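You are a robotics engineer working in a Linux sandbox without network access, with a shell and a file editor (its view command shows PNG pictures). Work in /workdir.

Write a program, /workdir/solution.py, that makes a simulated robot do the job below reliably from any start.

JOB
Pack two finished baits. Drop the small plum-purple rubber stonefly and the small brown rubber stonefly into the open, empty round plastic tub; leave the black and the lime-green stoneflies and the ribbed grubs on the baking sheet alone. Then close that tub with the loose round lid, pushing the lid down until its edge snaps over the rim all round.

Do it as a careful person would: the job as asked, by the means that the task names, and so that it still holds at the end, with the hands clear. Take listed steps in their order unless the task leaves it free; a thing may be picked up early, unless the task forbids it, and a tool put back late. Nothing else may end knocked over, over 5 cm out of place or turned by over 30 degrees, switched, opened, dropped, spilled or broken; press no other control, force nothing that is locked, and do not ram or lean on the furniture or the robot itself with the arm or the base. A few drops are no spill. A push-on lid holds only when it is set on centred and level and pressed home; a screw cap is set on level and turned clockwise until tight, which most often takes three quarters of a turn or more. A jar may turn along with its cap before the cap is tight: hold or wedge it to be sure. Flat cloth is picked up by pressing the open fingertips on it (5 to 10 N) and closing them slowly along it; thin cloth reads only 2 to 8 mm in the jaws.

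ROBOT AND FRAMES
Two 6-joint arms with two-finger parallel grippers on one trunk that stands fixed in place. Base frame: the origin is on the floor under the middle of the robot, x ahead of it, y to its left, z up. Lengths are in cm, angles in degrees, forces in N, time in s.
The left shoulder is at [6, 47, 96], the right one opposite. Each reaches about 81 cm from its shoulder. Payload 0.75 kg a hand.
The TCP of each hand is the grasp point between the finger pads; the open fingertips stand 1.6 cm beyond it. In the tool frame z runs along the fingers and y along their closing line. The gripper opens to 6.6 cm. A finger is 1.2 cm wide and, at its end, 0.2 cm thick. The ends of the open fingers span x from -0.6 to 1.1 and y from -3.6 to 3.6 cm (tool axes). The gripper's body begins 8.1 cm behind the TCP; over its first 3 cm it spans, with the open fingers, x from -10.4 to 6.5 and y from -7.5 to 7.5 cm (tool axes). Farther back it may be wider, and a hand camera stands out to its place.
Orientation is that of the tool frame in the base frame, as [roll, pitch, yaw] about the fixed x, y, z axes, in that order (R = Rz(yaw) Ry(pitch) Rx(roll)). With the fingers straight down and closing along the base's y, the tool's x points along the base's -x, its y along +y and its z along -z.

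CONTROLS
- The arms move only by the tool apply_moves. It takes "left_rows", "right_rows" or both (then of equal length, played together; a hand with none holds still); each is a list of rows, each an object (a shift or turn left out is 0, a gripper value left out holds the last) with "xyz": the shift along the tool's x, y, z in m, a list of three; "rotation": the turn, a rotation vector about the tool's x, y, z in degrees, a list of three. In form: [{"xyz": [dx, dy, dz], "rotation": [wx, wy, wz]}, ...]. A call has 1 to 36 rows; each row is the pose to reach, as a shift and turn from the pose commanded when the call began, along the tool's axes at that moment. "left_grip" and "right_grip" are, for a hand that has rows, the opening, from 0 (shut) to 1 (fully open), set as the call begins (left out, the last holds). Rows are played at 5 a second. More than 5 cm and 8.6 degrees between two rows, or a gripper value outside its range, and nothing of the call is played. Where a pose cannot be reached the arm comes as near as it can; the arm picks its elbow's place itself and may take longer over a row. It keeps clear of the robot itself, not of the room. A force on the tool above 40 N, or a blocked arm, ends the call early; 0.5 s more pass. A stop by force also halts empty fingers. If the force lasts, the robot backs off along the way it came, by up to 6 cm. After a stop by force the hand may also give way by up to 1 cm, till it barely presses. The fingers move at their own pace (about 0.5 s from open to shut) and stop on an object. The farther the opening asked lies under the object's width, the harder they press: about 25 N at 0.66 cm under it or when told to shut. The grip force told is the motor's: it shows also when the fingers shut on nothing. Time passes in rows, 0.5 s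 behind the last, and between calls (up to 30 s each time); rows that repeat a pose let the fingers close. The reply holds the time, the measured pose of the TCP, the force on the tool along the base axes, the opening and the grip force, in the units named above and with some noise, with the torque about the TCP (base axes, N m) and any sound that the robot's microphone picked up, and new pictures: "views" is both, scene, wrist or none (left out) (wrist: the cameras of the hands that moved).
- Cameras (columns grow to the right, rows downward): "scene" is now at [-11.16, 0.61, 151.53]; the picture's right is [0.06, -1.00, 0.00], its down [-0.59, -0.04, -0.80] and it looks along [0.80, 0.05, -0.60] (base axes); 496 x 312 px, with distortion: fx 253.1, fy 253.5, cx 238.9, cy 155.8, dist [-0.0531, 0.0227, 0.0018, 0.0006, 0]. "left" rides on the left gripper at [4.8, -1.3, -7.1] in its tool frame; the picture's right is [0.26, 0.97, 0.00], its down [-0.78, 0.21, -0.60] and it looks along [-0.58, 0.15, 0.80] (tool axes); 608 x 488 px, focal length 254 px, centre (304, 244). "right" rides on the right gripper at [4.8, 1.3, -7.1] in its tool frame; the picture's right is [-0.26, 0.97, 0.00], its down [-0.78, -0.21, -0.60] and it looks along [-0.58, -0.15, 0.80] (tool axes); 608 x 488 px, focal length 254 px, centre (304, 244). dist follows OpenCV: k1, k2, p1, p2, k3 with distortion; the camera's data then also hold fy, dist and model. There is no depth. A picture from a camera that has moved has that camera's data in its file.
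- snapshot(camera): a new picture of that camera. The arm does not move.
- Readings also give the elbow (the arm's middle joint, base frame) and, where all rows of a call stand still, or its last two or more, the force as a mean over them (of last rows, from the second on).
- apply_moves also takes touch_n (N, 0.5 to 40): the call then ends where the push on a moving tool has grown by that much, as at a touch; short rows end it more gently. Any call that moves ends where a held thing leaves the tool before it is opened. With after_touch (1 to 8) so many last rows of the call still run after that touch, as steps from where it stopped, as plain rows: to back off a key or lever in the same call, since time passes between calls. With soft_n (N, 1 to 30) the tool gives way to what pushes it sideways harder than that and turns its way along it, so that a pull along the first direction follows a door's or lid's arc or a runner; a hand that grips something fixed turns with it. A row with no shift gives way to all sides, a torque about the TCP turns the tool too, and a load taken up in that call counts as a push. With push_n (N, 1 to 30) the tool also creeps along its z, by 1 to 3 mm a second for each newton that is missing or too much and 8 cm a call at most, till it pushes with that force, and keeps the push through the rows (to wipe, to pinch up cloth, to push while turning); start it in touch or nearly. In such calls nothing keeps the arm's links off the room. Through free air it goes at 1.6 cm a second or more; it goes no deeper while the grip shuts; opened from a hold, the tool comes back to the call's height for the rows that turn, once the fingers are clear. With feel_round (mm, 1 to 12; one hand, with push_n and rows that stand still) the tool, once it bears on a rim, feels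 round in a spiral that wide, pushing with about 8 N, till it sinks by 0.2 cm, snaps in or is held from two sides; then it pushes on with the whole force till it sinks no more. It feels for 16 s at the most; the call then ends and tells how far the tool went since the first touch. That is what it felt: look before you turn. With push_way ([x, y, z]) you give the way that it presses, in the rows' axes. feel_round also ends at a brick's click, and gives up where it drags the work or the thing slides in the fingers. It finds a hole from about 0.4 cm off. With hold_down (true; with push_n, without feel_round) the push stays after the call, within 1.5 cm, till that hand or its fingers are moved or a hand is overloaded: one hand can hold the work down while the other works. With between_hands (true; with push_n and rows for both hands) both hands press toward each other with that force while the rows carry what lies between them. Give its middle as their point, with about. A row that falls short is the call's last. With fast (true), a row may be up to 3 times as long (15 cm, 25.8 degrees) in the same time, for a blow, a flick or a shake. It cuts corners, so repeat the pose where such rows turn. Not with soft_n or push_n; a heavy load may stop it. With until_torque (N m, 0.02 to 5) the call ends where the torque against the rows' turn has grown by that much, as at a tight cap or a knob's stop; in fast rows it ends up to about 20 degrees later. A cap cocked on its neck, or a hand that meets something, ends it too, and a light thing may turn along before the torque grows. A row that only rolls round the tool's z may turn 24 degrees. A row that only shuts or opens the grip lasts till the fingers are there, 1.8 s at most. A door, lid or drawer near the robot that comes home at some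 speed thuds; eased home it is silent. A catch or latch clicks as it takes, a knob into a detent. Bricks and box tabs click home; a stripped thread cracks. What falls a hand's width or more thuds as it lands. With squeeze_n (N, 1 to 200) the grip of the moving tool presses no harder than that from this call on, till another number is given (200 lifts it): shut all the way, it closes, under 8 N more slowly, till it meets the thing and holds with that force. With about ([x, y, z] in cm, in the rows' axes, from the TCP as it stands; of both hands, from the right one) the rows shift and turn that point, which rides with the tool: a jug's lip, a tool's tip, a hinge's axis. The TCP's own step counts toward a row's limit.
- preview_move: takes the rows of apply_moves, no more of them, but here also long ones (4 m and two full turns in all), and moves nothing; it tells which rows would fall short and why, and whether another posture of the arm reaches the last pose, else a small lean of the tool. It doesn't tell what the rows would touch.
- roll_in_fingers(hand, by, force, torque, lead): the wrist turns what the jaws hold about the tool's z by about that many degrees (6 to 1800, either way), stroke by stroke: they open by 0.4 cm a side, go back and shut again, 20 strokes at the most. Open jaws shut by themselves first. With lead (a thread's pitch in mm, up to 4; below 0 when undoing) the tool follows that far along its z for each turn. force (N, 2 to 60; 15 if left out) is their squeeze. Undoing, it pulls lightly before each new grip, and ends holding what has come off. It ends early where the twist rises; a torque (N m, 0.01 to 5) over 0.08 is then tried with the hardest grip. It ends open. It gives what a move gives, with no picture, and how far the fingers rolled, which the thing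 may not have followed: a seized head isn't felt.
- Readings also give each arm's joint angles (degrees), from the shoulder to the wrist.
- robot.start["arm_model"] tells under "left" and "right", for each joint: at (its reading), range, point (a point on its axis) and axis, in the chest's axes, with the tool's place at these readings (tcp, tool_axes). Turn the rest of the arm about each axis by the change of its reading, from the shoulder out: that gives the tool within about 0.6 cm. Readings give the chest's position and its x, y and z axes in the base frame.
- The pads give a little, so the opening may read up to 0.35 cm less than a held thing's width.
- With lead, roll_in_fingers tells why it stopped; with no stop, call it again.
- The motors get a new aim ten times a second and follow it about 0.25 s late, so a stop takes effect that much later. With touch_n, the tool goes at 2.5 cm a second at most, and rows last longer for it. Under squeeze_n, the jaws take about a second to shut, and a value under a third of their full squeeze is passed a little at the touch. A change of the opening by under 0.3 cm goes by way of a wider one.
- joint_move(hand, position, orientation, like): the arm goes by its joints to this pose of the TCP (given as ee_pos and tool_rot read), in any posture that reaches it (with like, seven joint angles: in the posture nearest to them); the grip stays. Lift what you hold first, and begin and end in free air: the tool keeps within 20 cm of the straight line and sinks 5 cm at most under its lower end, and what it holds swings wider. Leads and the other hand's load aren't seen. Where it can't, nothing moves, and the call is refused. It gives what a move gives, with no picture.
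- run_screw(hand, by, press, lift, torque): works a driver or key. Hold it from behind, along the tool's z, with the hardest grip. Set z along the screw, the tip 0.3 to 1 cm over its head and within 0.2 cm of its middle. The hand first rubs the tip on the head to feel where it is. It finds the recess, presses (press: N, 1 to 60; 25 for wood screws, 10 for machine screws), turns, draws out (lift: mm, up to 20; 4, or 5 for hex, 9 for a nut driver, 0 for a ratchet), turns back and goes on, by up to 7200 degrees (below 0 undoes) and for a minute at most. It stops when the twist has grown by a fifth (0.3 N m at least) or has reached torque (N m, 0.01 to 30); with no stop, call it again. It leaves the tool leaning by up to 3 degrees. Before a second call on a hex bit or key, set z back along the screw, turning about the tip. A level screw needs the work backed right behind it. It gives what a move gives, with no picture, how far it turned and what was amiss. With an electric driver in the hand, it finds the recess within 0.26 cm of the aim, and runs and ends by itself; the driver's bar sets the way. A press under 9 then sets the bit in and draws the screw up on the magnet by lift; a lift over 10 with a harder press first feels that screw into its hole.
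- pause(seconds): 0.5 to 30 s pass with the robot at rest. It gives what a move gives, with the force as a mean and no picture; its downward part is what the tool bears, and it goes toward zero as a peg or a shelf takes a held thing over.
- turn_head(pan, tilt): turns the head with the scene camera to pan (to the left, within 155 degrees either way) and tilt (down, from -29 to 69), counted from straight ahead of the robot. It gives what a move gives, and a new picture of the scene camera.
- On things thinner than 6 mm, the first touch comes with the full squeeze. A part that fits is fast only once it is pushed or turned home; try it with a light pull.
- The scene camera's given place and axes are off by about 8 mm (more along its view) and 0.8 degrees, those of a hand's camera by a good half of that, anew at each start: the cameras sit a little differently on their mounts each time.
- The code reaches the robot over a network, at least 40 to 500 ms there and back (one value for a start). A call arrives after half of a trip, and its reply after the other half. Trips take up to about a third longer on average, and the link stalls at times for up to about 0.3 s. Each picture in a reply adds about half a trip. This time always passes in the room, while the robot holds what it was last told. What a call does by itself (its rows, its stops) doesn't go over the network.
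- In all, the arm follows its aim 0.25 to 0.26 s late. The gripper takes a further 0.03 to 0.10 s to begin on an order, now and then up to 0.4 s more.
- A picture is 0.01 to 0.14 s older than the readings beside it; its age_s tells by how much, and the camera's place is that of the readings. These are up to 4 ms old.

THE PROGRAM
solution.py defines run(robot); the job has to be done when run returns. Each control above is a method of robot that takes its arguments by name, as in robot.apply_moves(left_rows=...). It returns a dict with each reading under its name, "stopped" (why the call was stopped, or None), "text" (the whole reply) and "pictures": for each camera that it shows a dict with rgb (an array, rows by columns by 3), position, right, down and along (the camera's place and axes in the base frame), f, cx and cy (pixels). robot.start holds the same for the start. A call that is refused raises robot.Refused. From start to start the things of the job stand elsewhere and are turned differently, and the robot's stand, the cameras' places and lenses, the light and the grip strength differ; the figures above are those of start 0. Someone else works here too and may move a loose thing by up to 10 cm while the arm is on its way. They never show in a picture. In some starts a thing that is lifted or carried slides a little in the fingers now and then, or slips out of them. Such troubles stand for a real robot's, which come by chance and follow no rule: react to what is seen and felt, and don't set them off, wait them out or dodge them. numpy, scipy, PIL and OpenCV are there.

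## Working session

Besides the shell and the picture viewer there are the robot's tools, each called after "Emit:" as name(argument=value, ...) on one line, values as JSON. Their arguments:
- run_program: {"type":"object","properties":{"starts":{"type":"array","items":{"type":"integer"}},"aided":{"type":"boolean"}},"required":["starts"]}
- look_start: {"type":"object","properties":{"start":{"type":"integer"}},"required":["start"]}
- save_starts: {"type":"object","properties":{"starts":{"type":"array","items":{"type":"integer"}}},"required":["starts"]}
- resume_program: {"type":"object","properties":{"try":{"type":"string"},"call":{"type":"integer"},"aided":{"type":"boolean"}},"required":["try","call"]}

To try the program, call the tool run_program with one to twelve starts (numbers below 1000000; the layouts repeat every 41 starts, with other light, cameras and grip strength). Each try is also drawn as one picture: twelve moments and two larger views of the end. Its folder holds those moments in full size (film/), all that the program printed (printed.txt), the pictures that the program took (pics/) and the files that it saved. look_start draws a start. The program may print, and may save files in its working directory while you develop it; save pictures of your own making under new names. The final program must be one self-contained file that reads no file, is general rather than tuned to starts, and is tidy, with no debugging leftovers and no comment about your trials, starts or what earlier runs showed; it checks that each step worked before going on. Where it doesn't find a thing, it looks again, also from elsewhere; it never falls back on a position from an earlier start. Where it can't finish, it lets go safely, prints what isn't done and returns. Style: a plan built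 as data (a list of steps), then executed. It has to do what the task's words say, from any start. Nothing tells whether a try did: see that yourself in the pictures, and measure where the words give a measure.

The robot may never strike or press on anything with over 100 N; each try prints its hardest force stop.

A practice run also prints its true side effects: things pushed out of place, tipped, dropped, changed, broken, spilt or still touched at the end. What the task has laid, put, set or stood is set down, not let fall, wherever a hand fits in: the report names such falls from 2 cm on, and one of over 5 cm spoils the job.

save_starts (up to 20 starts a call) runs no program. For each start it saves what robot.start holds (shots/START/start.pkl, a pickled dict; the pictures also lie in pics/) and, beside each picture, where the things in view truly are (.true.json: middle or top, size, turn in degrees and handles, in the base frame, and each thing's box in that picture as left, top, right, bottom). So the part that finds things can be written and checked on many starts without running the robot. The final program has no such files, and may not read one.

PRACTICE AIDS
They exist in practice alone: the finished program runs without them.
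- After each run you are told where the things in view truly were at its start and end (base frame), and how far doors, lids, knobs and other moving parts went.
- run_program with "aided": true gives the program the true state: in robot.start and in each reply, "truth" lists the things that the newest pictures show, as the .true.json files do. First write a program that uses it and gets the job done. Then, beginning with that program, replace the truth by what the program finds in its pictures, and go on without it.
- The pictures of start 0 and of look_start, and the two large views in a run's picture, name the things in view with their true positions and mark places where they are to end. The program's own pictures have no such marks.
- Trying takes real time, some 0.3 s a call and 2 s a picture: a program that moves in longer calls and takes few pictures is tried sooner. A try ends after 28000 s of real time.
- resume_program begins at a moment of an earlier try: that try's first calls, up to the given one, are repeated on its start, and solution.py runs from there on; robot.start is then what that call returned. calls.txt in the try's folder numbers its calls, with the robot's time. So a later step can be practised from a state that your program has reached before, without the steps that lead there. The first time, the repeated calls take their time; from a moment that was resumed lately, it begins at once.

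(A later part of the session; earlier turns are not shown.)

```bash
cd /workdir && cat src/c_arm.py src/e_plan.py src/z_debug.py
```

```text
# ---------------------------------------------------------------- arms

Pose = namedtuple("Pose", "tip axes")


def forward(side, q):
    """The pose of the fingertips at the joint angles `q`."""
    swivel = about_z(q[0])
    forearm = swivel @ about_y(q[1] + q[2])
    wrist = (SHOULDER[side] + UPPER_ARM * (swivel @ about_y(q[1] + ELBOW_OFFSET))[:, 2]
             + FOREARM * forearm[:, 2])
    axes = forearm @ about_z(q[3]) @ about_y(q[4]) @ about_z(q[5])
    return Pose(wrist + axes @ (HAND + TIP), axes)


def inverse(side, pose, bend):
    """Joint angles for `pose`, with the wrist bent to the side `bend` (1 or -1)."""
    wrist = pose.tip - pose.axes @ (HAND + TIP) - SHOULDER[side]
    cosine = (wrist @ wrist - UPPER_ARM ** 2 - FOREARM ** 2) / (2 * UPPER_ARM * FOREARM)
    elbow = np.arccos(np.clip(cosine, -1, 1))
    upper = np.degrees(np.arctan2(np.hypot(wrist[0], wrist[1]), wrist[2]) - np.arctan2(
        FOREARM * np.sin(elbow), UPPER_ARM + FOREARM * np.cos(elbow)))
    swivel, elbow = bearing(wrist), np.degrees(elbow)
    rest = (about_z(swivel) @ about_y(upper + elbow)).T @ pose.axes
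    return np.array([swivel, upper - ELBOW_OFFSET, elbow + ELBOW_OFFSET,
                     bearing(bend * rest[:, 2]),
                     bend * np.degrees(np.arccos(np.clip(rest[2, 2], -1, 1))),
                     bearing(bend * rest[2] * [-1, 1, 0])])


def trails(side, q):
    """How far each joint trails its command at `q`, when it rises and when it falls."""
    heights = np.array([backed(forward(side, q + change), 16).tip[2]
                        for change in np.eye(7, 6, -1)])
    return TRAIL + TRAIL_BY_LEVER * np.degrees(heights[0] - heights[1:])


def joint_room(side, poses, bend):
    """Degrees that the poses leave to the nearest joint limit or to a straight wrist."""
    q = np.array([inverse(side, pose, bend) for pose in poses])
    if len(q) > 1 and abs(np.diff(q, axis=0)).max() > 150:
        return -1.0
    return min((q - JOINT_LOW).min(), (JOINT_HIGH - q).min(), abs(q[:, 4]).min() - 5)


def between(a, b, step=3.0, angle=6.0):
    """Poses on the straight way from `a` to `b`, at most `step` and `angle` apart."""
    rotation = turn_vector(b.axes @ a.axes.T)
    count = int(max(np.linalg.norm(b.tip - a.tip) / step, np.linalg.norm(rotation) / angle)) + 1
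    return [Pose(a.tip + (b.tip - a.tip) * t, turn(rotation * t) @ a.axes)
            for t in np.arange(1, count + 1) / count]


def shifted(pose, shift):
    return Pose(pose.tip + shift, pose.axes)


def backed(pose, distance):
    return shifted(pose, -distance * pose.axes[:, 2])


def raised(side, pose):
    """The pose at travel height, drawn in toward the shoulder as far as reach needs."""
    pose = Pose(at_height(pose.tip, max(pose.tip[2], TRAVEL_HEIGHT)), pose.axes)
    wrist = pose.tip - pose.axes @ (HAND + TIP) - SHOULDER[side]
    excess = np.linalg.norm(flat(wrist)) - np.sqrt(EASY_REACH ** 2 - wrist[2] ** 2)
    return shifted(pose, -max(excess, 0) * unit(flat(wrist)))


def finger_points(side, opening, backs):
    """Corners of a finger's sections at `backs` cm behind its end, in the tool frame."""
    return np.array([[x + flare * back, side * (opening / 2 + out * (0.2 + FLARE[1] * back)),
                      TIP[2] - back]
                     for back in backs for x, flare in zip(TIP_X, FLARE[::2]) for out in (0, 1)])


def hand_points(opening):
    """Points on the fingers and on the parts behind them, measured from the tip."""
    fingers = [finger_points(side, opening, np.arange(0, 9.1, 0.75)) for side in (-1, 1)]
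    body = grid(np.linspace(-10.4, 6.5, 9), np.linspace(-7.5, 7.5, 8), [-8.1])
    camera = grid([3.2, 6.5], span(3.4, 1.7), [0.0])
    camera[:, 2] = -7.1 + 0.75 * (camera[:, 0] - 4.8)
    return np.vstack(fingers) - TIP, np.vstack([body, camera]) - TIP


def placed(points, pose):
    return pose.tip + points @ pose.axes.T


def tub_room(points, foot, inside=False):
    """The least gap between the points and the tub's wall, seen from outside or inside."""
    radius, height = np.hypot(*(points - foot).T[:2]), points[:, 2] - foot[2]
    gap = radius - np.interp(height, (0, TUB_HEIGHT), (TUB_FLOOR_RADIUS, TUB_RADIUS))
    gap = -gap if inside else gap
    over = np.hypot(gap if inside else np.maximum(gap, 0), height - TUB_HEIGHT)
    return np.where(height > TUB_HEIGHT, over, gap).min()


class Link:
    """The robot with its newest readings."""

    def __init__(self, robot):
        self.robot, self.reply = robot, robot.start

    def call(self, control, **arguments):
        try:
            self.reply = {**self.reply, **getattr(self.robot, control)(**arguments)}
        except self.robot.Refused as refusal:
            raise Trouble(f"{control} was refused: {refusal}") from refusal
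        return self.reply


class Arm:
    """One arm. Its soft joints trail their commands, so it aims ahead by that much."""

    def __init__(self, link, side):
        self.link, self.side, self.bend = link, side, 1
        self.command = None  # the commanded pose, while it is known
        self.mount, self.mount_contrast = np.zeros(3), 0.0
        self.parked = False

    def reading(self, name):
        return self.link.reply[f"{self.side}_{name}"]

    @property
    def pose(self):
        axes = Rotation.from_euler("xyz", self.reading("tool_rot"), degrees=True).as_matrix()
        return Pose(self.reading("ee_pos") + axes @ TIP, axes)

    @property
    def opening(self):
        return self.reading("opening")

    def joints(self, pose):
        return inverse(self.side, pose, self.bend)

    def swing(self, pose, bend):
        """Goes to `pose` by the joints, which also makes the commanded pose known."""
        like = inverse(self.side, pose, bend) * JOINT_SIGNS[self.side]
        self.command = None
        reply = self.link.call(
            "joint_move", hand=self.side, position=(pose.tip - pose.axes @ TIP).tolist(),
            orientation=Rotation.from_matrix(pose.axes).as_euler("xyz", degrees=True).tolist(),
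            like=np.insert(like, 2, 0.0).tolist())
        self.bend = 1 if self.reading("joint angles")[5] > 0 else -1
        if reply["stopped"]:
            raise Trouble(f"the {self.side} arm was stopped: {reply['stopped']}")
        self.command = pose

    def play(self, commands, **options):
        """Plays the commanded poses as rows."""
        commands = [pose for a, b in zip([self.command] + commands, commands)
                    for pose in between(a, b, 4.0, 8.0)]
        for first in range(0, len(commands), 36):
            start, part = self.command, commands[first:first + 36]
            origin = start.tip - start.axes @ TIP
            rows = [{"xyz": ((pose.tip - pose.axes @ TIP - origin) @ start.axes / 100).tolist(),
                     "rotation": turn_vector(start.axes.T @ pose.axes).tolist()} for pose in part]
            reply = self.link.call("apply_moves", **{f"{self.side}_rows": rows}, **options)
            self.command = part[-1]
            if reply["stopped"]:
                raise Trouble(f"the {self.side} arm was stopped: {reply['stopped']}")

    def commands_along(self, poses):
        """The commands that lead through `poses`; the first takes up the joints' slack."""
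        last = self.joints(self.pose)
        trail, commands = last - self.joints(self.command), []
        beyond = np.clip(trail - trails(self.side, last), [[-0.7], [0]], [[0], [0.7]])
        for pose in poses:
            q = self.joints(pose)
            change = np.where(abs(q - last) > 0.08, q - last, 0)
            trail = np.select([change > 0, change < 0], list(trails(self.side, q) + beyond), trail)
            if not commands:
                commands.append(forward(self.side, last - trail))
            commands.append(forward(self.side, q - trail))
            last = last + change
        return commands

    def go(self, goal, step=2.5):
        """Goes straight to `goal`, by `step` cm a row."""
        poses = between(self.pose, goal, step)
        if joint_room(self.side, poses, self.bend) < 0:
            raise Trouble(f"the {self.side} arm can't reach there")
        commands = self.commands_along(poses)
        self.play(commands + commands[-1:] * 2)

    def settle(self, goal, tolerance=0.2, step=2.5):
        """Goes to `goal` and corrects till the readings agree."""
        for _ in range(4):
            self.go(goal, step)
            if np.linalg.norm(self.pose.tip - goal.tip) < tolerance:
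                break

    def travel(self, goal, bend=1):
        """Goes to a pose that lies clear above the things on the bench."""
        self.parked = False
        if self.command is None:
            self.swing(self.pose, self.bend)
        if bend != self.bend or joint_room(self.side, between(self.pose, goal), bend) < 5:
            self.go(raised(self.side, self.pose))
            self.swing(raised(self.side, goal), bend)
        self.go(goal)

    def park(self):
        if not self.parked:
            self.travel(Pose(SHOULDER[self.side] + PARK, pointing(0, 0)))
            self.parked = True

    def grip(self, opening, squeeze=200):
        self.play([self.command] * 2, squeeze_n=squeeze, **{f"{self.side}_grip": opening / JAW})

    def press(self, force, seconds, goal=None):
        """Presses down with `force`, standing still or sliding to `goal`."""
        commands = self.commands_along(between(self.pose, goal, 1.0)) if goal else [self.command]
        self.play(commands + commands[-1:] * int(5 * seconds), push_n=force,
                  push_way=(-UP @ self.command.axes).tolist())

    def lift_off(self, height):
        """Rises from a press, after which the commanded height is not known."""
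        goal = self.pose.tip[2] + height
        for _ in range(6):
            missing = goal - self.pose.tip[2]
            if missing < 0.4:
                break
            self.play(between(self.command, shifted(self.command, missing * UP), 1.0))
        self.swing(self.pose, self.bend)

    def look(self):
        """A picture of the hand's camera, with its mount corrected and the fingers masked."""
        picture = self.link.call("snapshot", camera=self.side)["pictures"][self.side]
        tip, axes = self.pose
        origin = tip - axes @ TIP
        if self.opening > JAW - 0.2 and self.mount_contrast < 0.7:
            mount, contrast = mount_offset(View(picture, (picture["position"] - origin) @ axes,
                                                axes.T @ camera_axes(picture)), self.opening)
            if contrast > self.mount_contrast:
                self.mount, self.mount_contrast = mount, contrast
        view = View(picture, picture["position"] + axes @ self.mount)
        for side in (-1, 1):
            view.hide(origin + finger_points(side, self.opening, (0.0, 7.0)) @ axes.T)
        return view
# ---------------------------------------------------------------- the plan

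Step = namedtuple("Step", "name action arguments again")  # again: the step to go back to

PLAN = [
    Step("find the things", Job.survey, (), "find the things"),
    Step("pick up the plum stonefly", Job.pick_fly, ("plum",), "pick up the plum stonefly"),
    Step("drop the plum stonefly", Job.drop_fly, ("plum",), "pick up the plum stonefly"),
    Step("pick up the brown stonefly", Job.pick_fly, ("brown",), "pick up the brown stonefly"),
    Step("drop the brown stonefly", Job.drop_fly, ("brown",), "pick up the brown stonefly"),
    Step("slide the lid over the edge", Job.slide_lid_to_edge, (), "slide the lid over the edge"),
    Step("pinch the lid", Job.pinch_lid, (), "slide the lid over the edge"),
    Step("hook the lid on the tub", Job.hook_lid, (), "slide the lid over the edge"),
    Step("press the lid home", Job.press_lid, (), "press the lid home"),
]


def run(robot):
    job, names = Job(robot), [step.name for step in PLAN]
    failures, index = Counter(), 0
    while index < len(PLAN):
        step = PLAN[index]
        try:
            step.action(job, *step.arguments)
            index += 1
        except Trouble as trouble:
            print(f"{step.name}: {trouble}")
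            job.let_go()
            failures[step.name] += 1
            index = names.index(step.again)
            if failures[step.name] >= 3:
                break
    for arm in job.arms:
        arm.park()
    print("not done: " + ", ".join(names[index:]) if index < len(PLAN) else "done")
# ---------------------------------------------------------------- DEBUG TAIL
import pickle, traceback, time as _time
np.set_printoptions(precision=2, suppress=True, linewidth=220)
_LOG = open('log.txt', 'w'); _REC = []; _S = dict(n=0, truth={}, step='', job=None)
def log(*a): print(*a, file=_LOG, flush=True)
def _truth(reply):
    T = {}
    for t in reply.get('truth') or []:
        n = t['name']
        if n in ('plum stonefly', 'brown stonefly'): T[n[:-9]] = t
        elif n in ('tub lid', 'bait tub'):
            if t.get('yaw') == _S.get('fixed_yaw', 999): continue
            T.setdefault(n[-3:] + '_all', []).append(t)
    return T
def _tstr(reply):
    out = []
    for t in reply.get('truth') or []:
        n = t['name']
        if n in ('plum stonefly', 'brown stonefly'): out.append('%s%s y%d' % (n[:2], t['centre'], t.get('yaw', 0)))
        elif n in ('tub lid', 'bait tub'):
            z = t['centre'][2]
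            if (n == 'bait tub' and z == 97.4 or n == 'tub lid' and z == 99.9) and not t.get('tilt'): continue
            out.append('%s%s t%s' % (n[-3:], t['centre'], t.get('tilt')))
    return ' '.join(out)
_call = Link.call
def call(self, control, **a):
    r = _call(self, control, **a); _S['n'] += 1
    side = a.get('hand') or ('left' if 'left_rows' in a else 'right' if 'right_rows' in a else a.get('camera'))
    extra = [l for l in r['text'].split('\n') if l.startswith(('heard', 'stopped')) or 'short' in l]
    if control in ('snapshot', 'turn_head'): log('#%d' % _S['n'], control, side, _tstr(r))
    elif side in SHOULDER:
        arm = [x for x in _S['job'].arms if x.side == side][0]
        o = {k: v for k, v in a.items() if k in ('push_n',) or k.endswith('_grip')}
        log('#%d' % _S['n'], 't%.0f' % r['time'], side[0], 'jm' if control == 'joint_move' else 'r%d' % len(a[side + '_rows']), o or '', 'tip', arm.pose.tip, 'op', r[side + '_opening'], 'q', arm.joints(arm.pose).round(), *extra)
    return r
Link.call = call
_go = Arm.go
def go(self, goal, *a, **k):
    _go(self, goal, *a, **k); log('     err', self.pose.tip - goal.tip, turn_vector(self.pose.axes @ goal.axes.T).round(1))
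Arm.go = go
_look = Arm.look
def look(self):
    v = _look(self); _keep('look', v, (), {}); return v
Arm.look = look
def _png(view):
    if 'png' not in view.__dict__: view.png = cv2.imencode('.png', view.lens['rgb'])[1]
    return view.png
def _keep(name, view, a, k, out=None):
    job = _S['job']
    _REC.append(dict(f=name, n=_S['n'], step=_S['step'], side=job.hand.side, pose=tuple(job.hand.pose), opening=job.hand.opening, mount=job.hand.mount,
                     lens={x: y for x, y in view.lens.items() if x != 'rgb'}, position=view.position, axes=view.axes, 
                     png=_png(view), hidden=cv2.imencode('.png', view.hidden)[1], args=[tuple(x) if isinstance(x, tuple) else x for x in a], kw=k, out=tuple(out) if isinstance(out, tuple) else None, truth=job.link.reply.get('truth')))
def _wrap(name, show):
    f = globals()[name]
    def g(*a, **k):
        t = _time.process_time(); r = f(*a, **k)
        view = a[0]; job = _S['job']
        log('   ', name, show(r), '%.1fs' % (_time.process_time() - t))
        if name != 'mount_offset': _keep(name, view, a[1:], k, r)
        return r
    globals()[name] = g
_wrap('find_flies', lambda r: ['%s %s y%.0f l%.1f' % (f.kind, f.place.round(1), f.yaw, f.length) for f in r])
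_wrap('find_round', lambda r: r and 'ok')
_wrap('fit_round', lambda r: '%s axis %s sup %.2f' % (r.foot, np.degrees(r.axis[:2]).round(1), r.support))
_wrap('find_front_edge', lambda r: r and '%s %.1f' % (r.point, bearing(r.inward)))
_wrap('mount_offset', lambda r: r)
for _n in globals().get('_MORE', ()): _wrap(_n, lambda r: r)
_init = Job.__init__
def init(self, robot): _init(self, robot); _S['job'] = self
Job.__init__ = init
def _step(step):
    def action(job, *a):
        _S['step'] = step.name; log('==', step.name)
        try: step.action(job, *a)
        except Trouble as e: log('!! TROUBLE', e); raise
    return step._replace(action=action)
PLAN = [_step(s) for s in PLAN]
_run = run
def run(robot):
    try: _run(robot)
    except Exception: log(traceback.format_exc()); print(traceback.format_exc()[-600:])
    finally: pickle.dump(_REC, open('rec.pkl', 'wb'))
```

```bash
cd /workdir && cat src/d_job.py; echo ------; cat dev/x5.py; echo ------; cat dev/x8.py
```

```text
# ---------------------------------------------------------------- postures

def shortfall(value, wanted):
    """A cost that is nothing at `wanted` and grows steeply toward zero."""
    return 10 * max(0.0, 1 - value / wanted) ** 2


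def cheapest(options, what):
    """The option of least cost among tuples (cost, ...), without its cost."""
    best = min(options, key=lambda option: option[0], default=None)
    if best is None:
        raise Trouble(f"no posture to {what}")
    return best[1:]


def downward_postures(arm, place, yaws, distance=LOOK_DISTANCE):
    """(cost, pose) for each yaw at which the hand reaches `place` and can look at it."""
    for yaw, lean in product(yaws, range(0, 51, 5)):
        pose = Pose(place, pointing(yaw, lean))
        room = joint_room(arm.side, [backed(pose, distance), shifted(pose, 3.5 * UP), pose], 1)
        if room > 3:
            yield shortfall(room, 20) + (lean / 25) ** 2, pose


def outward_yaws(arm, place, half=30):
    return bearing(place - SHOULDER[arm.side]) + span(half, 15)


def looking_options(arms, place):
    for arm in arms:
        for cost, pose in downward_postures(arm, place, outward_yaws(arm, place, 0)):
            yield cost, arm, pose


def grasp_options(arms, fly, tub):
    fingers, body = hand_points(FLY_OPENING)
    for arm in arms:
        onward = min((cost for cost, _, _ in looking_options([arm], tub)), default=50)
        for skew, half_turn in product(span(50, 10), (0, 180)):
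            yaw = fly.yaw + skew + half_turn
            aside = wrap(yaw - bearing(fly.place - SHOULDER[arm.side]))
            for cost, pose in downward_postures(arm, fly.place, [yaw] if abs(aside) < 115 else []):
                room = min(tub_room(placed(np.vstack([fingers, body]), pose), tub),
                           placed(body, pose)[:, 2].min() - fly.place[2] - 1.0)
                yield (cost + onward + (skew / 22) ** 2 + (aside / 100) ** 2
                       + shortfall(room, 2.0), arm, pose)


def release_options(arm, axes, tub, lying):
    points = np.vstack(hand_points(RELEASE_OPENING))
    for offset in grid(span(2.0, 0.5), span(2.0, 0.5), np.arange(1.2, 4.0, 0.4)):
        pose, aside = Pose(tub + offset, axes), np.hypot(*offset[:2])
        if aside <= 2.1:
            gap = min((np.linalg.norm(flat(fly.place - pose.tip)) for fly in lying), default=3.0)
            yield ((offset[2] / 2) ** 2 + (aside / 4) ** 2 + 0.3 * shortfall(gap, 3.0)
                   + shortfall(tub_room(placed(points, pose), tub, inside=True), 0.9), pose)


def slide_options(arms, start, end, tub):
    fingers, body = hand_points(SLIDE_OPENING)
    for arm in arms:
        for cost, pose in downward_postures(arm, start, outward_yaws(arm, start), 7.0):
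            way = [pose] + between(pose, Pose(end, pose.axes), 5.0)
            room = min(tub_room(placed(np.vstack([fingers, body]), at), tub) for at in way)
            yield cost + shortfall(room, 2.0) + shortfall(joint_room(arm.side, way, 1), 10), arm, pose


def edgewise(side, yaw, pitch):
    """Tool axes with the jaws one over the other and the camera on the upper side."""
    return pointing(yaw, 90 - pitch, 90 if side == "right" else -90)


def pinch_pose(side, lid, yaw):
    """Where the hand pinches the `lid`, which then still leans on its far edge."""
    axes, rotation = edgewise(side, yaw, PINCH_PITCH), tilt_to(lid.axis)
    height = LID_HEIGHT / 2 + 2 * LID_RADIUS * np.sin(np.radians(PINCH_PITCH))
    return Pose(lid.foot + rotation @ ((BITE - LID_RADIUS) * heading(yaw) + height * UP),
                rotation @ axes)


def pinched_lid(side):
    """The lid as it is meant to lie in the fingers, in tool axes from their tip."""
    upper = UP @ edgewise(side, 0, 0)
    return Round(np.array([0, 0, LID_RADIUS - BITE]) - LID_HEIGHT / 2 * upper, upper, 1.0)


def carried(lid, pose):
    return Round(placed(lid.foot, pose), pose.axes @ lid.axis, lid.support)


def in_hand(lid, pose):
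    return Round((lid.foot - pose.tip) @ pose.axes, lid.axis @ pose.axes, lid.support)


def bite_on(lid):
    """How far the fingertips reach over the edge of a `lid` that is given from their tip."""
    return LID_RADIUS - np.linalg.norm(np.cross(lid.foot, lid.axis))


def hook_pose(side, tub, yaw, lid, gap):
    """Where the hand holds the far skirt of its `lid` `gap` cm beyond the rim and below it."""
    axes = edgewise(side, yaw, HOOK_PITCH)
    skirt = lid.foot + SKIRT_RADIUS * unit(np.eye(3)[2] - lid.axis[2] * lid.axis)
    tip = (TUB_RADIUS + gap) * heading(yaw) + (TUB_HEIGHT - HOOK_DEPTH) * UP - axes @ skirt
    return Pose(tub.foot + tilt_to(tub.axis) @ tip, tilt_to(tub.axis) @ axes)


def standing(foot):
    return Round(foot, UP, 1.0)


def overlooking(pose):
    """The pose from which an edgewise hand sees the lid or the tub ahead of it."""
    return shifted(backed(pose, 4.0), 7.0 * UP)


def carry_options(arms, lids, tub, inward):
    """Ways to pinch the lid at one of the places `lids` and hook it on the tub."""
    normal = bearing(inward)
    for arm, bend in product(arms, (1, -1)):
        hooks = []
        for yaw in normal + span(60, 10):
            hook = hook_pose(arm.side, standing(tub), yaw, pinched_lid(arm.side), OVERSHOOT)
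            room = joint_room(arm.side, [overlooking(hook), hook, backed(hook, 6)], bend)
            if room > 5:
                hooks.append((shortfall(room, 30), yaw, hook))
        for (lid_cost, lid), skew in product(lids, span(30, 10)):
            pinch = pinch_pose(arm.side, standing(lid), normal + skew)
            poses = [backed(pinch, 5), pinch, overlooking(pinch)]
            room = joint_room(arm.side, poses, bend)
            if room < 5 or not hooks:
                continue
            gap = min(tub_room(placed(np.vstack(hand_points(JAW)), pose), tub) for pose in poses)
            cost, yaw, hook = min(hooks, key=lambda h: h[0] + abs(h[1] - normal - skew) / 100)
            room = min(room, joint_room(arm.side, between(poses[2], overlooking(hook), 8), bend))
            cost += (lid_cost + shortfall(room, 30) + shortfall(gap, 3.0) + (skew / 35) ** 2
                     + shortfall(backed(pinch, 27).tip[0] + 12, 10))
            yield cost, arm, bend, lid, normal + skew, yaw


def nearest(flies, place):
    return min(flies, key=lambda fly: np.linalg.norm(flat(fly.place - place)), default=None)


# ---------------------------------------------------------------- the job

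class Job:
    def __init__(self, robot):
        self.link = Link(robot)
        self.arms = [Arm(self.link, side) for side in SHOULDER]
        self.hand = self.arms[0]  # the arm at work
        self.tub = self.lid = self.edge = None
        self.flies = []  # flies on the bench, as last seen

    def bring(self, arm, pose, bend=1):
        for other in self.arms:
            if other is not arm:
                other.park()
        self.hand = arm
        arm.travel(pose, bend)

    def look_at(self, place, picture=True):
        arm, pose = cheapest(looking_options(self.arms, place), "look there")
        self.bring(arm, backed(pose, LOOK_DISTANCE))
        return picture and arm.look()

    def survey(self):
        """Finds the tub, the lid, the bench's front edge and likely flies with the head."""
        for arm in self.arms:
            arm.park()
        for pan in (0, 25, -25):
            view = View(self.link.call("turn_head", pan=pan, tilt=45)["pictures"]["scene"])
            tub, lid = (find_round(view, shape, WORK_MIDDLE, WORK_RADIUS, 0.02, 0.3)
                        for shape in (TUB, LID))
            edge = lid and find_front_edge(view, lid.foot, span(70, 1.0), 40)
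            if tub and edge:
                self.tub, self.lid, self.edge = tub.foot, lid.foot, edge
                self.flies = [fly for fly in find_flies(view, at_height(tub.foot, BENCH), 40)
                              if (fly.place - edge.point) @ edge.inward > 0]
                return
        raise Trouble("the tub, the lid or the bench's edge is not to be seen")

    def find_fly(self, kind):
        """Looks closely at the likely places, then all round the tub."""
        likely = sorted(self.flies, key=lambda fly: np.linalg.norm(fly.place - self.tub)
                        + 10 * (fly.kind != kind))
        along = np.cross(UP, self.edge.inward)
        places = [fly.place for fly in likely[:4]] + [
            self.tub + deep * self.edge.inward + aside * along for deep, aside in SEARCH]
        for place in places:
            if not any(looking_options(self.arms, place)):
                continue
            seen = find_flies(self.look_at(place), at_height(place, BENCH), 14)
            self.flies = seen + [fly for fly in self.flies
                                 if np.linalg.norm(flat(fly.place - place)) > 4]
            fly = nearest([fly for fly in seen if fly.kind == kind], place)
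            if fly:
                return fly
        raise Trouble(f"the {kind} stonefly is not to be seen")

    def see_fly(self, kind, place, half):
        """The fly in a new picture of the working hand."""
        fly = nearest([fly for fly in find_flies(self.hand.look(), place, half)
                       if fly.kind == kind], place)
        if fly is None:
            raise Trouble(f"the {kind} stonefly is no longer where it was")
        self.flies = [fly] + [other for other in self.flies if other.kind != kind]
        return fly

    def pick_fly(self, kind):
        fly = self.find_fly(kind)
        arm, grasp = cheapest(grasp_options(self.arms, fly, self.tub), "grasp the fly")
        self.bring(arm, backed(grasp, LOOK_DISTANCE))
        seen = self.see_fly(kind, fly.place, 12)
        if np.linalg.norm(seen.place - fly.place) > 2.5 or abs(wrap(seen.yaw - fly.yaw, 180)) > 25:
            raise Trouble(f"the {kind} stonefly has been moved")
        arm.grip(FLY_OPENING)
        arm.settle(Pose(seen.place + 3.5 * UP, grasp.axes), 0.4)
        fly = self.see_fly(kind, seen.place, 5)
        if np.linalg.norm(fly.place - seen.place) > 2.0:
            raise Trouble(f"the {kind} stonefly has been moved")
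        for _ in range(3):
            arm.settle(Pose(fly.place + 1.5 * UP, grasp.axes), 0.3)
            arm.press(3, 2.0)
            tip = arm.pose.tip
            fly = self.see_fly(kind, tip + 0.5 * grasp.axes[2, 0] * UP, 4)
            along, across, _ = flat(fly.place - tip) @ grasp.axes
            if abs(along) < 0.6 and abs(across) < 0.7:
                break
            arm.lift_off(1.5)
        else:
            raise Trouble(f"the fingers don't come down beside the {kind} stonefly")
        arm.grip(0.0, FLY_SQUEEZE)
        arm.lift_off(2.0)
        arm.go(backed(grasp, LOOK_DISTANCE))
        self.check_hold(f"the {kind} stonefly", 0.15, 1.6)

    def check_hold(self, what, least, most):
        if not least < self.hand.opening < most:
            raise Trouble(f"{what} is not in the fingers")

    def see_tub(self, radius=12.0):
        view = self.hand.look()
        tub = find_round(view, TUB, self.tub, radius, 1.0, 4.0)
        if tub is None:
            raise Trouble("the tub is no longer where it was")
        self.tub, self.upright = tub.foot, tub.axis
        return view

    def drop_fly(self, kind):
        arm = self.hand
        for _ in range(3):
            aim = self.tub
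            _, pose = cheapest(looking_options([arm], aim + 3 * UP), "reach the tub")
            above = backed(pose, LOOK_DISTANCE)
            arm.travel(above)
            view = self.see_tub()
            if np.linalg.norm(self.tub - aim) < 2.5:
                break
        release, = cheapest(release_options(arm, pose.axes, self.tub, find_flies(
            view, self.tub, 6, in_tub=True)), "reach into the tub")
        entry = Pose(at_height(release.tip, self.tub[2] + TUB_HEIGHT + 1.5), release.axes)
        arm.settle(entry, 0.3)
        arm.go(release, 1.0)
        self.check_hold(f"the {kind} stonefly", 0.15, 1.6)
        arm.grip(RELEASE_OPENING)
        arm.go(entry, 1.0)
        arm.go(above)
        arm.grip(JAW)
        self.flies = [fly for fly in self.flies if fly.kind != kind]
        if not any(fly.kind == kind for fly in find_flies(self.see_tub(), self.tub, 6, True)):
            print("NOT SEEN IN TUB", kind)

    def see_lid(self, radius=12.0, tilt_doubt=4.0):
        view = self.hand.look()
        lid = find_round(view, LID, self.lid, radius, 1.0, tilt_doubt)
        if lid is None:
            raise Trouble("the lid is no longer where it was")
        self.lid = lid.foot
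        return view, lid

    def depth_of(self, place):
        return (place - self.edge.point) @ self.edge.inward

    def brink_places(self):
        """(cost, place) for the places at the bench's edge to which the lid can be slid."""
        inward = self.edge.inward
        for aside in span(16, 4):
            place = self.lid + (BRINK - self.depth_of(self.lid)) * inward + aside * np.cross(
                UP, inward)
            gap = np.linalg.norm(flat(self.tub) - np.linspace(flat(self.lid), flat(place), 12)[1:],
                                 axis=1).min() - LID_RADIUS - TUB_FLOOR_RADIUS
            yield (aside / 12) ** 2 + 3 * shortfall(gap, 4.0), place

    def slide_lid(self, shift, beyond):
        """Slides the lid under the fingertips, set down `beyond` cm past its middle."""
        start = self.lid + beyond * self.edge.inward + LID_HEIGHT * UP
        arm, pose = cheapest(slide_options([self.hand], start, start + shift, self.tub),
                             "slide the lid")
        arm.travel(backed(pose, 7.0))
        arm.grip(SLIDE_OPENING)
        arm.settle(shifted(pose, 1.5 * UP), 0.4)
        arm.press(4, 2.0)
        arm.press(4, 0.6, shifted(arm.pose, shift))
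        arm.lift_off(2.0)
        self.lid = self.lid + shift

    def slide_lid_to_edge(self):
        """First near the edge, then, with both in one close picture, over it."""
        for _ in range(6):
            aim = self.lid
            close = self.depth_of(aim) < 10
            self.look_at(aim - 2.5 * self.edge.inward, picture=False)
            self.hand.grip(JAW)
            view, lid = self.see_lid()
            if np.linalg.norm(flat(self.lid - aim)) > 3.5:
                continue
            if not close:
                _, _, place, _, _ = cheapest(carry_options(
                    self.arms, list(self.brink_places()), self.tub, self.edge.inward), "take the lid")
                self.slide_lid(place + 4.5 * self.edge.inward - self.lid, -2.0)
                continue
            view.level_by(lid)
            edge = find_front_edge(view, self.lid, bearing(self.edge.inward) + span(6, 1.0), 15)
            if edge is None:
                raise Trouble("the bench's edge is not to be seen")
            self.edge = edge
            if self.depth_of(self.lid) < BRINK + 0.5:
                return
            self.slide_lid((BRINK - self.depth_of(self.lid)) * edge.inward, 2.0)
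        raise Trouble("the lid does not follow the fingers")

    def pinch_lid(self):
        arm, bend, _, yaw, self.hook_yaw = cheapest(carry_options(
            self.arms, [(0, self.lid)], self.tub, self.edge.inward), "pinch the lid")
        self.bring(arm, overlooking(pinch_pose(arm.side, self.lid, yaw)), bend)
        arm.grip(JAW)
        aim = self.lid
        _, lid = self.see_lid(5.0)
        pinch = pinch_pose(arm.side, lid.foot, yaw)
        pinch = Pose(pinch.tip, tilt_to(lid.axis) @ pinch.axes)
        arm.settle(backed(pinch, 4.0), 0.4)
        self.see_lid(2.0)
        arm.settle(pinch, 0.3, 1.0)
        self.held = (lid.foot + 1.0 * UP - arm.pose.tip) @ arm.pose.axes * [1, 0, 1]
        arm.look()
        arm.grip(0.0)
        self.check_hold("the lid", 0.7, 1.6)
        arm.go(shifted(arm.pose, 9 * UP + 2 * self.edge.inward))
        arm.look()
        self.check_hold("the lid", 0.7, 1.6)

    def hook_lid(self):
        arm, yaw = self.hand, self.hook_yaw

        def hook():
            pose = hook_pose(arm.side, self.tub, yaw, self.held[2])
            rotation = tilt_to(self.upright)
            return Pose(self.tub + rotation @ (pose.tip - self.held[0] * pose.axes[:, 0] - self.tub),
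                        rotation @ pose.axes)

        self.upright = UP
        arm.go(overlooking(hook()))
        self.see_tub()
        arm.settle(shifted(hook(), 2.5 * UP), 0.3)
        self.see_tub(2.0)
        self.check_hold("the lid", 0.7, 1.6)
        goal = hook()
        arm.settle(goal, 0.2, 0.7)
        arm.look()
        goal = shifted(goal, -(OVERSHOOT + 0.2) * heading(yaw))
        arm.go(goal, 0.4, free=False)
        arm.look()
        arm.grip(LID_RELEASE_OPENING)
        arm.look()
        arm.go(shifted(goal, -4 * heading(yaw) + 0.7 * UP), 0.5, free=False)
        arm.look()
        arm.go(overlooking(goal))
        arm.look()
        self.lid = self.tub + (TUB_HEIGHT - LID_DEPTH) * UP

    def press_lid(self):
        self.look_at(self.lid, picture=False)
        arm = self.hand
        arm.grip(JAW)
        view, lid = self.see_lid(5.0, 8.0)
        arm.grip(PRESS_OPENING)
        for roll in (0, 90):
            pose = Pose(self.lid + (LID_HEIGHT + 1.5) * UP, about_z(roll) @ arm.pose.axes)
            arm.settle(pose, 0.3)
            arm.press(18, 3.0)
            arm.lift_off(3.0)
            self.see_lid(2.0, 8.0)

    def let_go(self):
        """Frees the working hand and lifts it clear."""
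        arm = self.hand
        if arm.command is None:
            arm.swing(arm.pose, arm.bend)
        if arm.pose.tip[2] < BENCH + 8:
            arm.lift_off(2.0)
            arm.go(raised(arm.side, arm.pose))
        arm.grip(JAW)
------
def rel(lid,tub,yaw):
    R=tilt_to(tub.axis)@about_z(yaw); a=lid.axis@R; f=(lid.foot-tub.foot)@R
    sk=f+SKIRT_RADIUS*unit(np.eye(3)[0]-a[0]*a)
    log('     REL foot',f,'axis',np.degrees(a[:2]),'gap %.2f depth %.2f'%(sk[0]-TUB_RADIUS,TUB_HEIGHT-sk[2]))
def run(robot):
  try:
    job=Job(robot); A=job.hand=job.arms[1]; A.swing(A.pose,-1); yaw=30; h=heading(yaw)
    A.mount=np.array([-0.56,-0.48,0.52]); A.mount_contrast=1
    lid=standing(np.array([29.1,-2.75,94.1])); tub=standing(np.array([31.5,13.4,93.7]))
    for k in range(5):
        lid=fit_round(A.look(),LID,lid.foot,(0.4,0.4,3),lid.axis)
        pinch=pinch_pose('right',lid,yaw); e=(pinch.tip-A.pose.tip)@A.pose.axes; log('  e',e,'bite',bite_on(in_hand(lid,A.pose)))
        if abs(e[2])<0.08 and np.hypot(*e[:2])<0.4: break
        A.go(pinch,1.0)
    A.grip(0.0); held=pinched_lid('right')
    def see(both):
        nonlocal held,tub
        v=A.look(); hid=v.hidden.copy(); v.hidden[:]=0
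        e=carried(held,A.pose); lid=fit_round(v,LID,e.foot,(0.3,0.3,3),e.axis); held=in_hand(lid,A.pose)
        log('  held',held.foot,np.degrees(held.axis),'bite %.2f'%bite_on(held))
        if both:
            v.hidden=hid; v.hide(lid.foot+circles(LID[0]+LID[1],30)@tilt_to(lid.axis).T)
            tub=fit_round(v,TUB,tub.foot,(0.5,0.5,3),tub.axis); rel(lid,tub,yaw)
    see(0)
    A.go(shifted(A.pose,8*UP+2*heading(0))); see(0)
    H=lambda gap:hook_pose('right',tub,yaw,held,gap)
    A.go(overlooking(H(OVERSHOOT))); see(1)
    A.settle(shifted(H(OVERSHOOT),2*UP),0.3); see(1)
    A.settle(H(OVERSHOOT),0.2,0.7); see(1)
    A.go(H(0.3),0.3); see(1)
    A.go(H(-0.3),0.3); see(1)
    g=A.pose
    A.grip(3.0); see(1)
    A.grip(JAW); see(1)
    A.go(shifted(g,-1.0*UP-0.2*h),0.3); see(1)
    A.go(shifted(g,-0.8*UP-2*h),0.5); A.look()
  except Exception: log(traceback.format_exc())
  finally: pickle.dump(_REC, open('rec.pkl', 'wb'))
------
def run(robot):
  try:
    job=Job(robot); A=job.hand=job.arms[1]; A.bend=-1; A.command=A.pose; job.arms[0].parked=True
    A.go(shifted(A.pose,10*UP-2*heading(30)))
    c=np.array([31.8,12.9,99.0]); job.look_at(c,False); B=job.hand; B.grip(JAW)
    lid=find_round(B.look(),LID,c,4,0.7,4); B.grip(5.3); ax=B.pose.axes
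    def press(off,roll,force):
        B.settle(Pose(lid.foot+off+2.5*UP,about_z(roll)@ax),0.3); B.press(force,3.0); log(job.link.reply['text'].replace('\n',' | ')[-330:] if 'heard' in job.link.reply['text'] else '', B.reading('force')); B.lift_off(2); B.look()
    press(0*UP,0,6); press(0*UP,0,12); press(0*UP,0,20); press(0*UP,90,20); press(0*UP,45,28); press(0*UP,-45,28)
    B.go(shifted(B.pose,8*UP)); B.grip(JAW); find_round(B.look(),LID,c,4,0.7,4)
  except Exception: log(traceback.format_exc())
  finally: pickle.dump(_REC, open('rec.pkl', 'wb'))
```

```bash
cd /workdir && cat dev/t_scene.py dev/t_plan.py dev/rec.py dev/fits.py dev/lg.sh; ls runs; ls runs/020_start1; cat runs/021_start1/printed.txt | head -40; cat runs/021_start1/calls.txt | tail -20
```

```text
import pickle,json,time,sys
exec(open('src/a_head.py').read()+open('src/b_vision.py').read())
np.set_printoptions(precision=1,suppress=True,linewidth=200)
for s in range(30):
    d=pickle.load(open(f'shots/{s}/start.pkl','rb')); T={}
    for c in ['scene','left','right']:
        for t in json.load(open(f'shots/{s}/pics/000_{c}.true.json'))['things']:
            if t['name'] in('tub lid','bait tub') and t['foot_top_z'][0]>94.1: continue
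            T[t['name']]=np.array(t['centre'])
    t0=time.time(); v=View(d['pictures']['scene']); near=np.array([50,0,BENCH]); o=[s]
    for n,sh in(('bait tub',TUB),('tub lid',LID)):
        f,sc=spot_round(v,sh,near+grid(span(35,1),span(45,1),[0.])); r=fit_round(v,sh,f,0.02,0.3)
        o+=[n[-3:],(r.foot-T.get(n,0))[:2],'%.2f %.2f'%(sc,r.support)]
    e=find_front_edge(v,r.foot); o+=['edge %.1f %.0f'%((r.foot-e.point)@e.inward,bearing(e.inward))]
    for f in find_flies(v,np.array([45,10,BENCH]),35):
        if (f.place-e.point)@e.inward>0: o+=[f.kind,(f.place-T.get(f.kind+' stonefly',0))[:2]]
    print(*o,'%.1fs'%(time.time()-t0))
import pickle,sys,time,json
exec(''.join(open('src/'+f+'.py').read()+'\n' for f in('a_head','b_vision','c_arm','d_job')))
np.set_printoptions(precision=1,suppress=True,linewidth=200)
class R: pass
for s in range(30):
    r=R(); r.start=pickle.load(open(f'shots/{s}/start.pkl','rb')); J=Job(r)
    v=View(r.start['pictures']['scene'])
    tub,lid=(find_round(v,sh,WORK_MIDDLE,WORK_RADIUS,0.02,0.3) for sh in (TUB,LID))
    J.tub,J.lid=tub.foot,lid.foot; J.edge=find_front_edge(v,lid.foot,span(70,1.0),40)
    t=time.time(); o=min(carry_options(J.arms,list(J.brink_places()),J.tub,J.edge.inward),key=lambda o:o[0])
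    st=J.lid-2*J.edge.inward+1.2*UP; arm=cheapest(looking_options(J.arms,J.lid-2.5*J.edge.inward),'')[0]
    so=min(slide_options([arm],st,st+o[3]+4.5*J.edge.inward-J.lid,J.tub),key=lambda o:o[0])
    print(s,J.tub[:2],J.lid[:2],'d%.1f'%J.depth_of(J.lid),'cost %.1f'%o[0],o[1].side,o[2],o[3][:2],o[4],o[5],inverse(o[1].side,pinch_pose(o[1].side,o[3],o[4]),o[2]).round(),inverse(o[1].side,hook_pose(o[1].side,J.tub,o[5]),o[2]).round(),'| %s %.1f lean %.0f'%(arm.side[0],so[0],np.degrees(np.arccos(-so[2].axes[2,2]))),'%.1fs'%(time.time()-t))
import pickle,sys,time,json,os
exec(''.join(open('/workdir/src/'+f+'.py').read()+'\n' for f in('a_head','b_vision','c_arm','d_job')))
np.set_printoptions(precision=2,suppress=True,linewidth=200)
def load(run): return pickle.load(open(run+'/rec.pkl','rb'))
def view_of(r):
    v=View(dict(r['lens'],rgb=cv2.imdecode(r['png'],1)),r['position'],r['axes']); v.hidden=cv2.imdecode(r['hidden'],0); return v
def bgr(v): return np.ascontiguousarray(v.lens['rgb'][...,::-1])
def truth(r):
    T={}
    for t in r['truth'] or []:
        n=t['name']
        if n in('plum stonefly','brown stonefly'): T[n[:-9]]=t
        elif n in('tub lid','bait tub'):
            z=t['centre'][2]
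            if (n=='bait tub' and z==97.4 or n=='tub lid' and z==99.9) and not t.get('tilt'): continue
            T[n[-3:]]=t
    return T
def montage(ims,cols,scale,out='dev/a.png'):
    ims=[cv2.resize(i,None,fx=scale,fy=scale,interpolation=cv2.INTER_AREA if scale<1 else cv2.INTER_CUBIC) for i in ims]
    H=max(i.shape[0] for i in ims); W=max(i.shape[1] for i in ims); M=np.zeros((H*((len(ims)+cols-1)//cols),W*cols,3),np.uint8)
    for k,i in enumerate(ims): M[k//cols*H:k//cols*H+i.shape[0],k%cols*W:k%cols*W+i.shape[1]]=i
    cv2.imwrite(out,M)
def label(im,t): cv2.putText(im,str(t),(5,25),0,0.8,(0,255,255),2); return im
def overlay(v,shape,f,crop=True,zoom=2,text=''):
    im=cv2.resize(bgr(v),None,fx=zoom,fy=zoom,interpolation=cv2.INTER_CUBIC)
    uv=v.project(next(contours(v,shape,f.foot,f.axis)))
    P=lambda x:np.round(((x+0.5)*zoom-0.5)*8).astype(np.int32)
    for p in P(uv): cv2.circle(im,tuple(map(int,p)),6,(0,0,255),-1,cv2.LINE_AA,3)
    if crop:
        lo=np.maximum((uv.min(0)-15)*zoom,0).astype(int); hi=((uv.max(0)+15)*zoom).astype(int); im=im[lo[1]:hi[1],lo[0]:hi[0]].copy()
    return label(im,text)
def strip(ims,height=None,width=2000,out='dev/a.png'):
    if height: ims=[cv2.resize(i,(max(1,i.shape[1]*height//i.shape[0]),height),interpolation=cv2.INTER_AREA) for i in ims]
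    H=max(i.shape[0] for i in ims); rows=[[]]
    for i in ims:
        if sum(j.shape[1] for j in rows[-1])+i.shape[1]>width: rows.append([])
        rows[-1].append(i)
    W=max(sum(j.shape[1] for j in r) for r in rows); M=np.zeros((H*len(rows),W,3),np.uint8)
    for k,r in enumerate(rows):
        x=0
        for i in r: M[k*H:k*H+i.shape[0],x:x+i.shape[1]]=i; x+=i.shape[1]
    cv2.imwrite(out,M)
if __name__=='__main__':
    run,cols,scale=sys.argv[1],int(sys.argv[2]),float(sys.argv[3]); ns=list(map(int,sys.argv[4:])); ims={}
    for r in load(run):
        if r['n'] in ns and r['n'] not in ims:
            v=view_of(r); im=bgr(v)
            cv2.drawContours(im,cv2.findContours(v.hidden,cv2.RETR_LIST,cv2.CHAIN_APPROX_NONE)[0],-1,(0,255,0),1); ims[r['n']]=label(im,r['n'])
    montage(list(ims.values()),cols,scale)
import sys; sys.path.insert(0,'dev')
from rec import *
run,cols,scale=sys.argv[1],int(sys.argv[2]),float(sys.argv[3]); ns=list(map(int,sys.argv[4:])); ims={}
for r in load(run):
    if r['n'] in ns:
        v=view_of(r)
        if r['n'] not in ims: ims[r['n']]=label(bgr(v),r['n'])
        if r['f']=='fit_round':
            f=Round(*r['out'])
            for p in v.project(next(contours(v,r['args'][0],f.foot,f.axis)))[::2]: cv2.circle(ims[r['n']],tuple(map(int,np.round(p*8))),6,(0,0,255),-1,cv2.LINE_AA,3)
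        if r['f']=='find_front_edge' and r['out']:
            p,i=r['out']; a=v.project(p+np.cross(UP,i)*span(15,1)[:,None]).astype(np.int32); cv2.polylines(ims[r['n']],[a],False,(0,255,0),1)
crop=os.environ.get('CROP'); ims=list(ims.values())
if crop: a,b,c,d=map(int,crop.split(',')); ims=[label(i[b:d,a:c].copy(),n) for i,n in zip(ims,ns)]
montage(ims,cols,scale)
#!/bin/bash
# compact log view
sed -e 's/pl\[[^]]*\] y-\?[0-9]* \?//; s/br\[[^]]*\] y-\?[0-9]* \?//' $1/log.txt | awk '/^     err/{sub(/^ +/," ");printf "%s",$0;next}{printf "\n%s",$0}' | sed -e 's/  */ /g; s/\[ /[/g; s/\. / /g' | cut -c1-210
002_start1
004_start1
005_start1
006_start1
006_start13
006_start2
007_start1
008_start1
009_start1
010_start1
011_start1
012_start1
013_start1
014_start1
015_start1
016_start1
017_start1
018_start1
019_start1
019_start13
019_start2
020_start1
021_start1
calls.txt
film
film.png
log.txt
pics
printed.txt
rec.pkl
solution.py
89 164.0 s apply_moves
90 165.3 s apply_moves
91 166.4 s apply_moves
92 167.3 s joint_move
93 167.5 s snapshot
94 172.2 s apply_moves
95 176.1 s apply_moves
96 177.5 s apply_moves
97 178.5 s apply_moves
98 179.4 s joint_move
99 179.6 s snapshot
100 182.7 s apply_moves
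101 186.6 s apply_moves
102 187.9 s apply_moves
103 188.9 s apply_moves
104 189.8 s apply_moves
105 190.8 s joint_move
106 190.9 s snapshot
107 195.6 s apply_moves
108 199.6 s apply_moves
```

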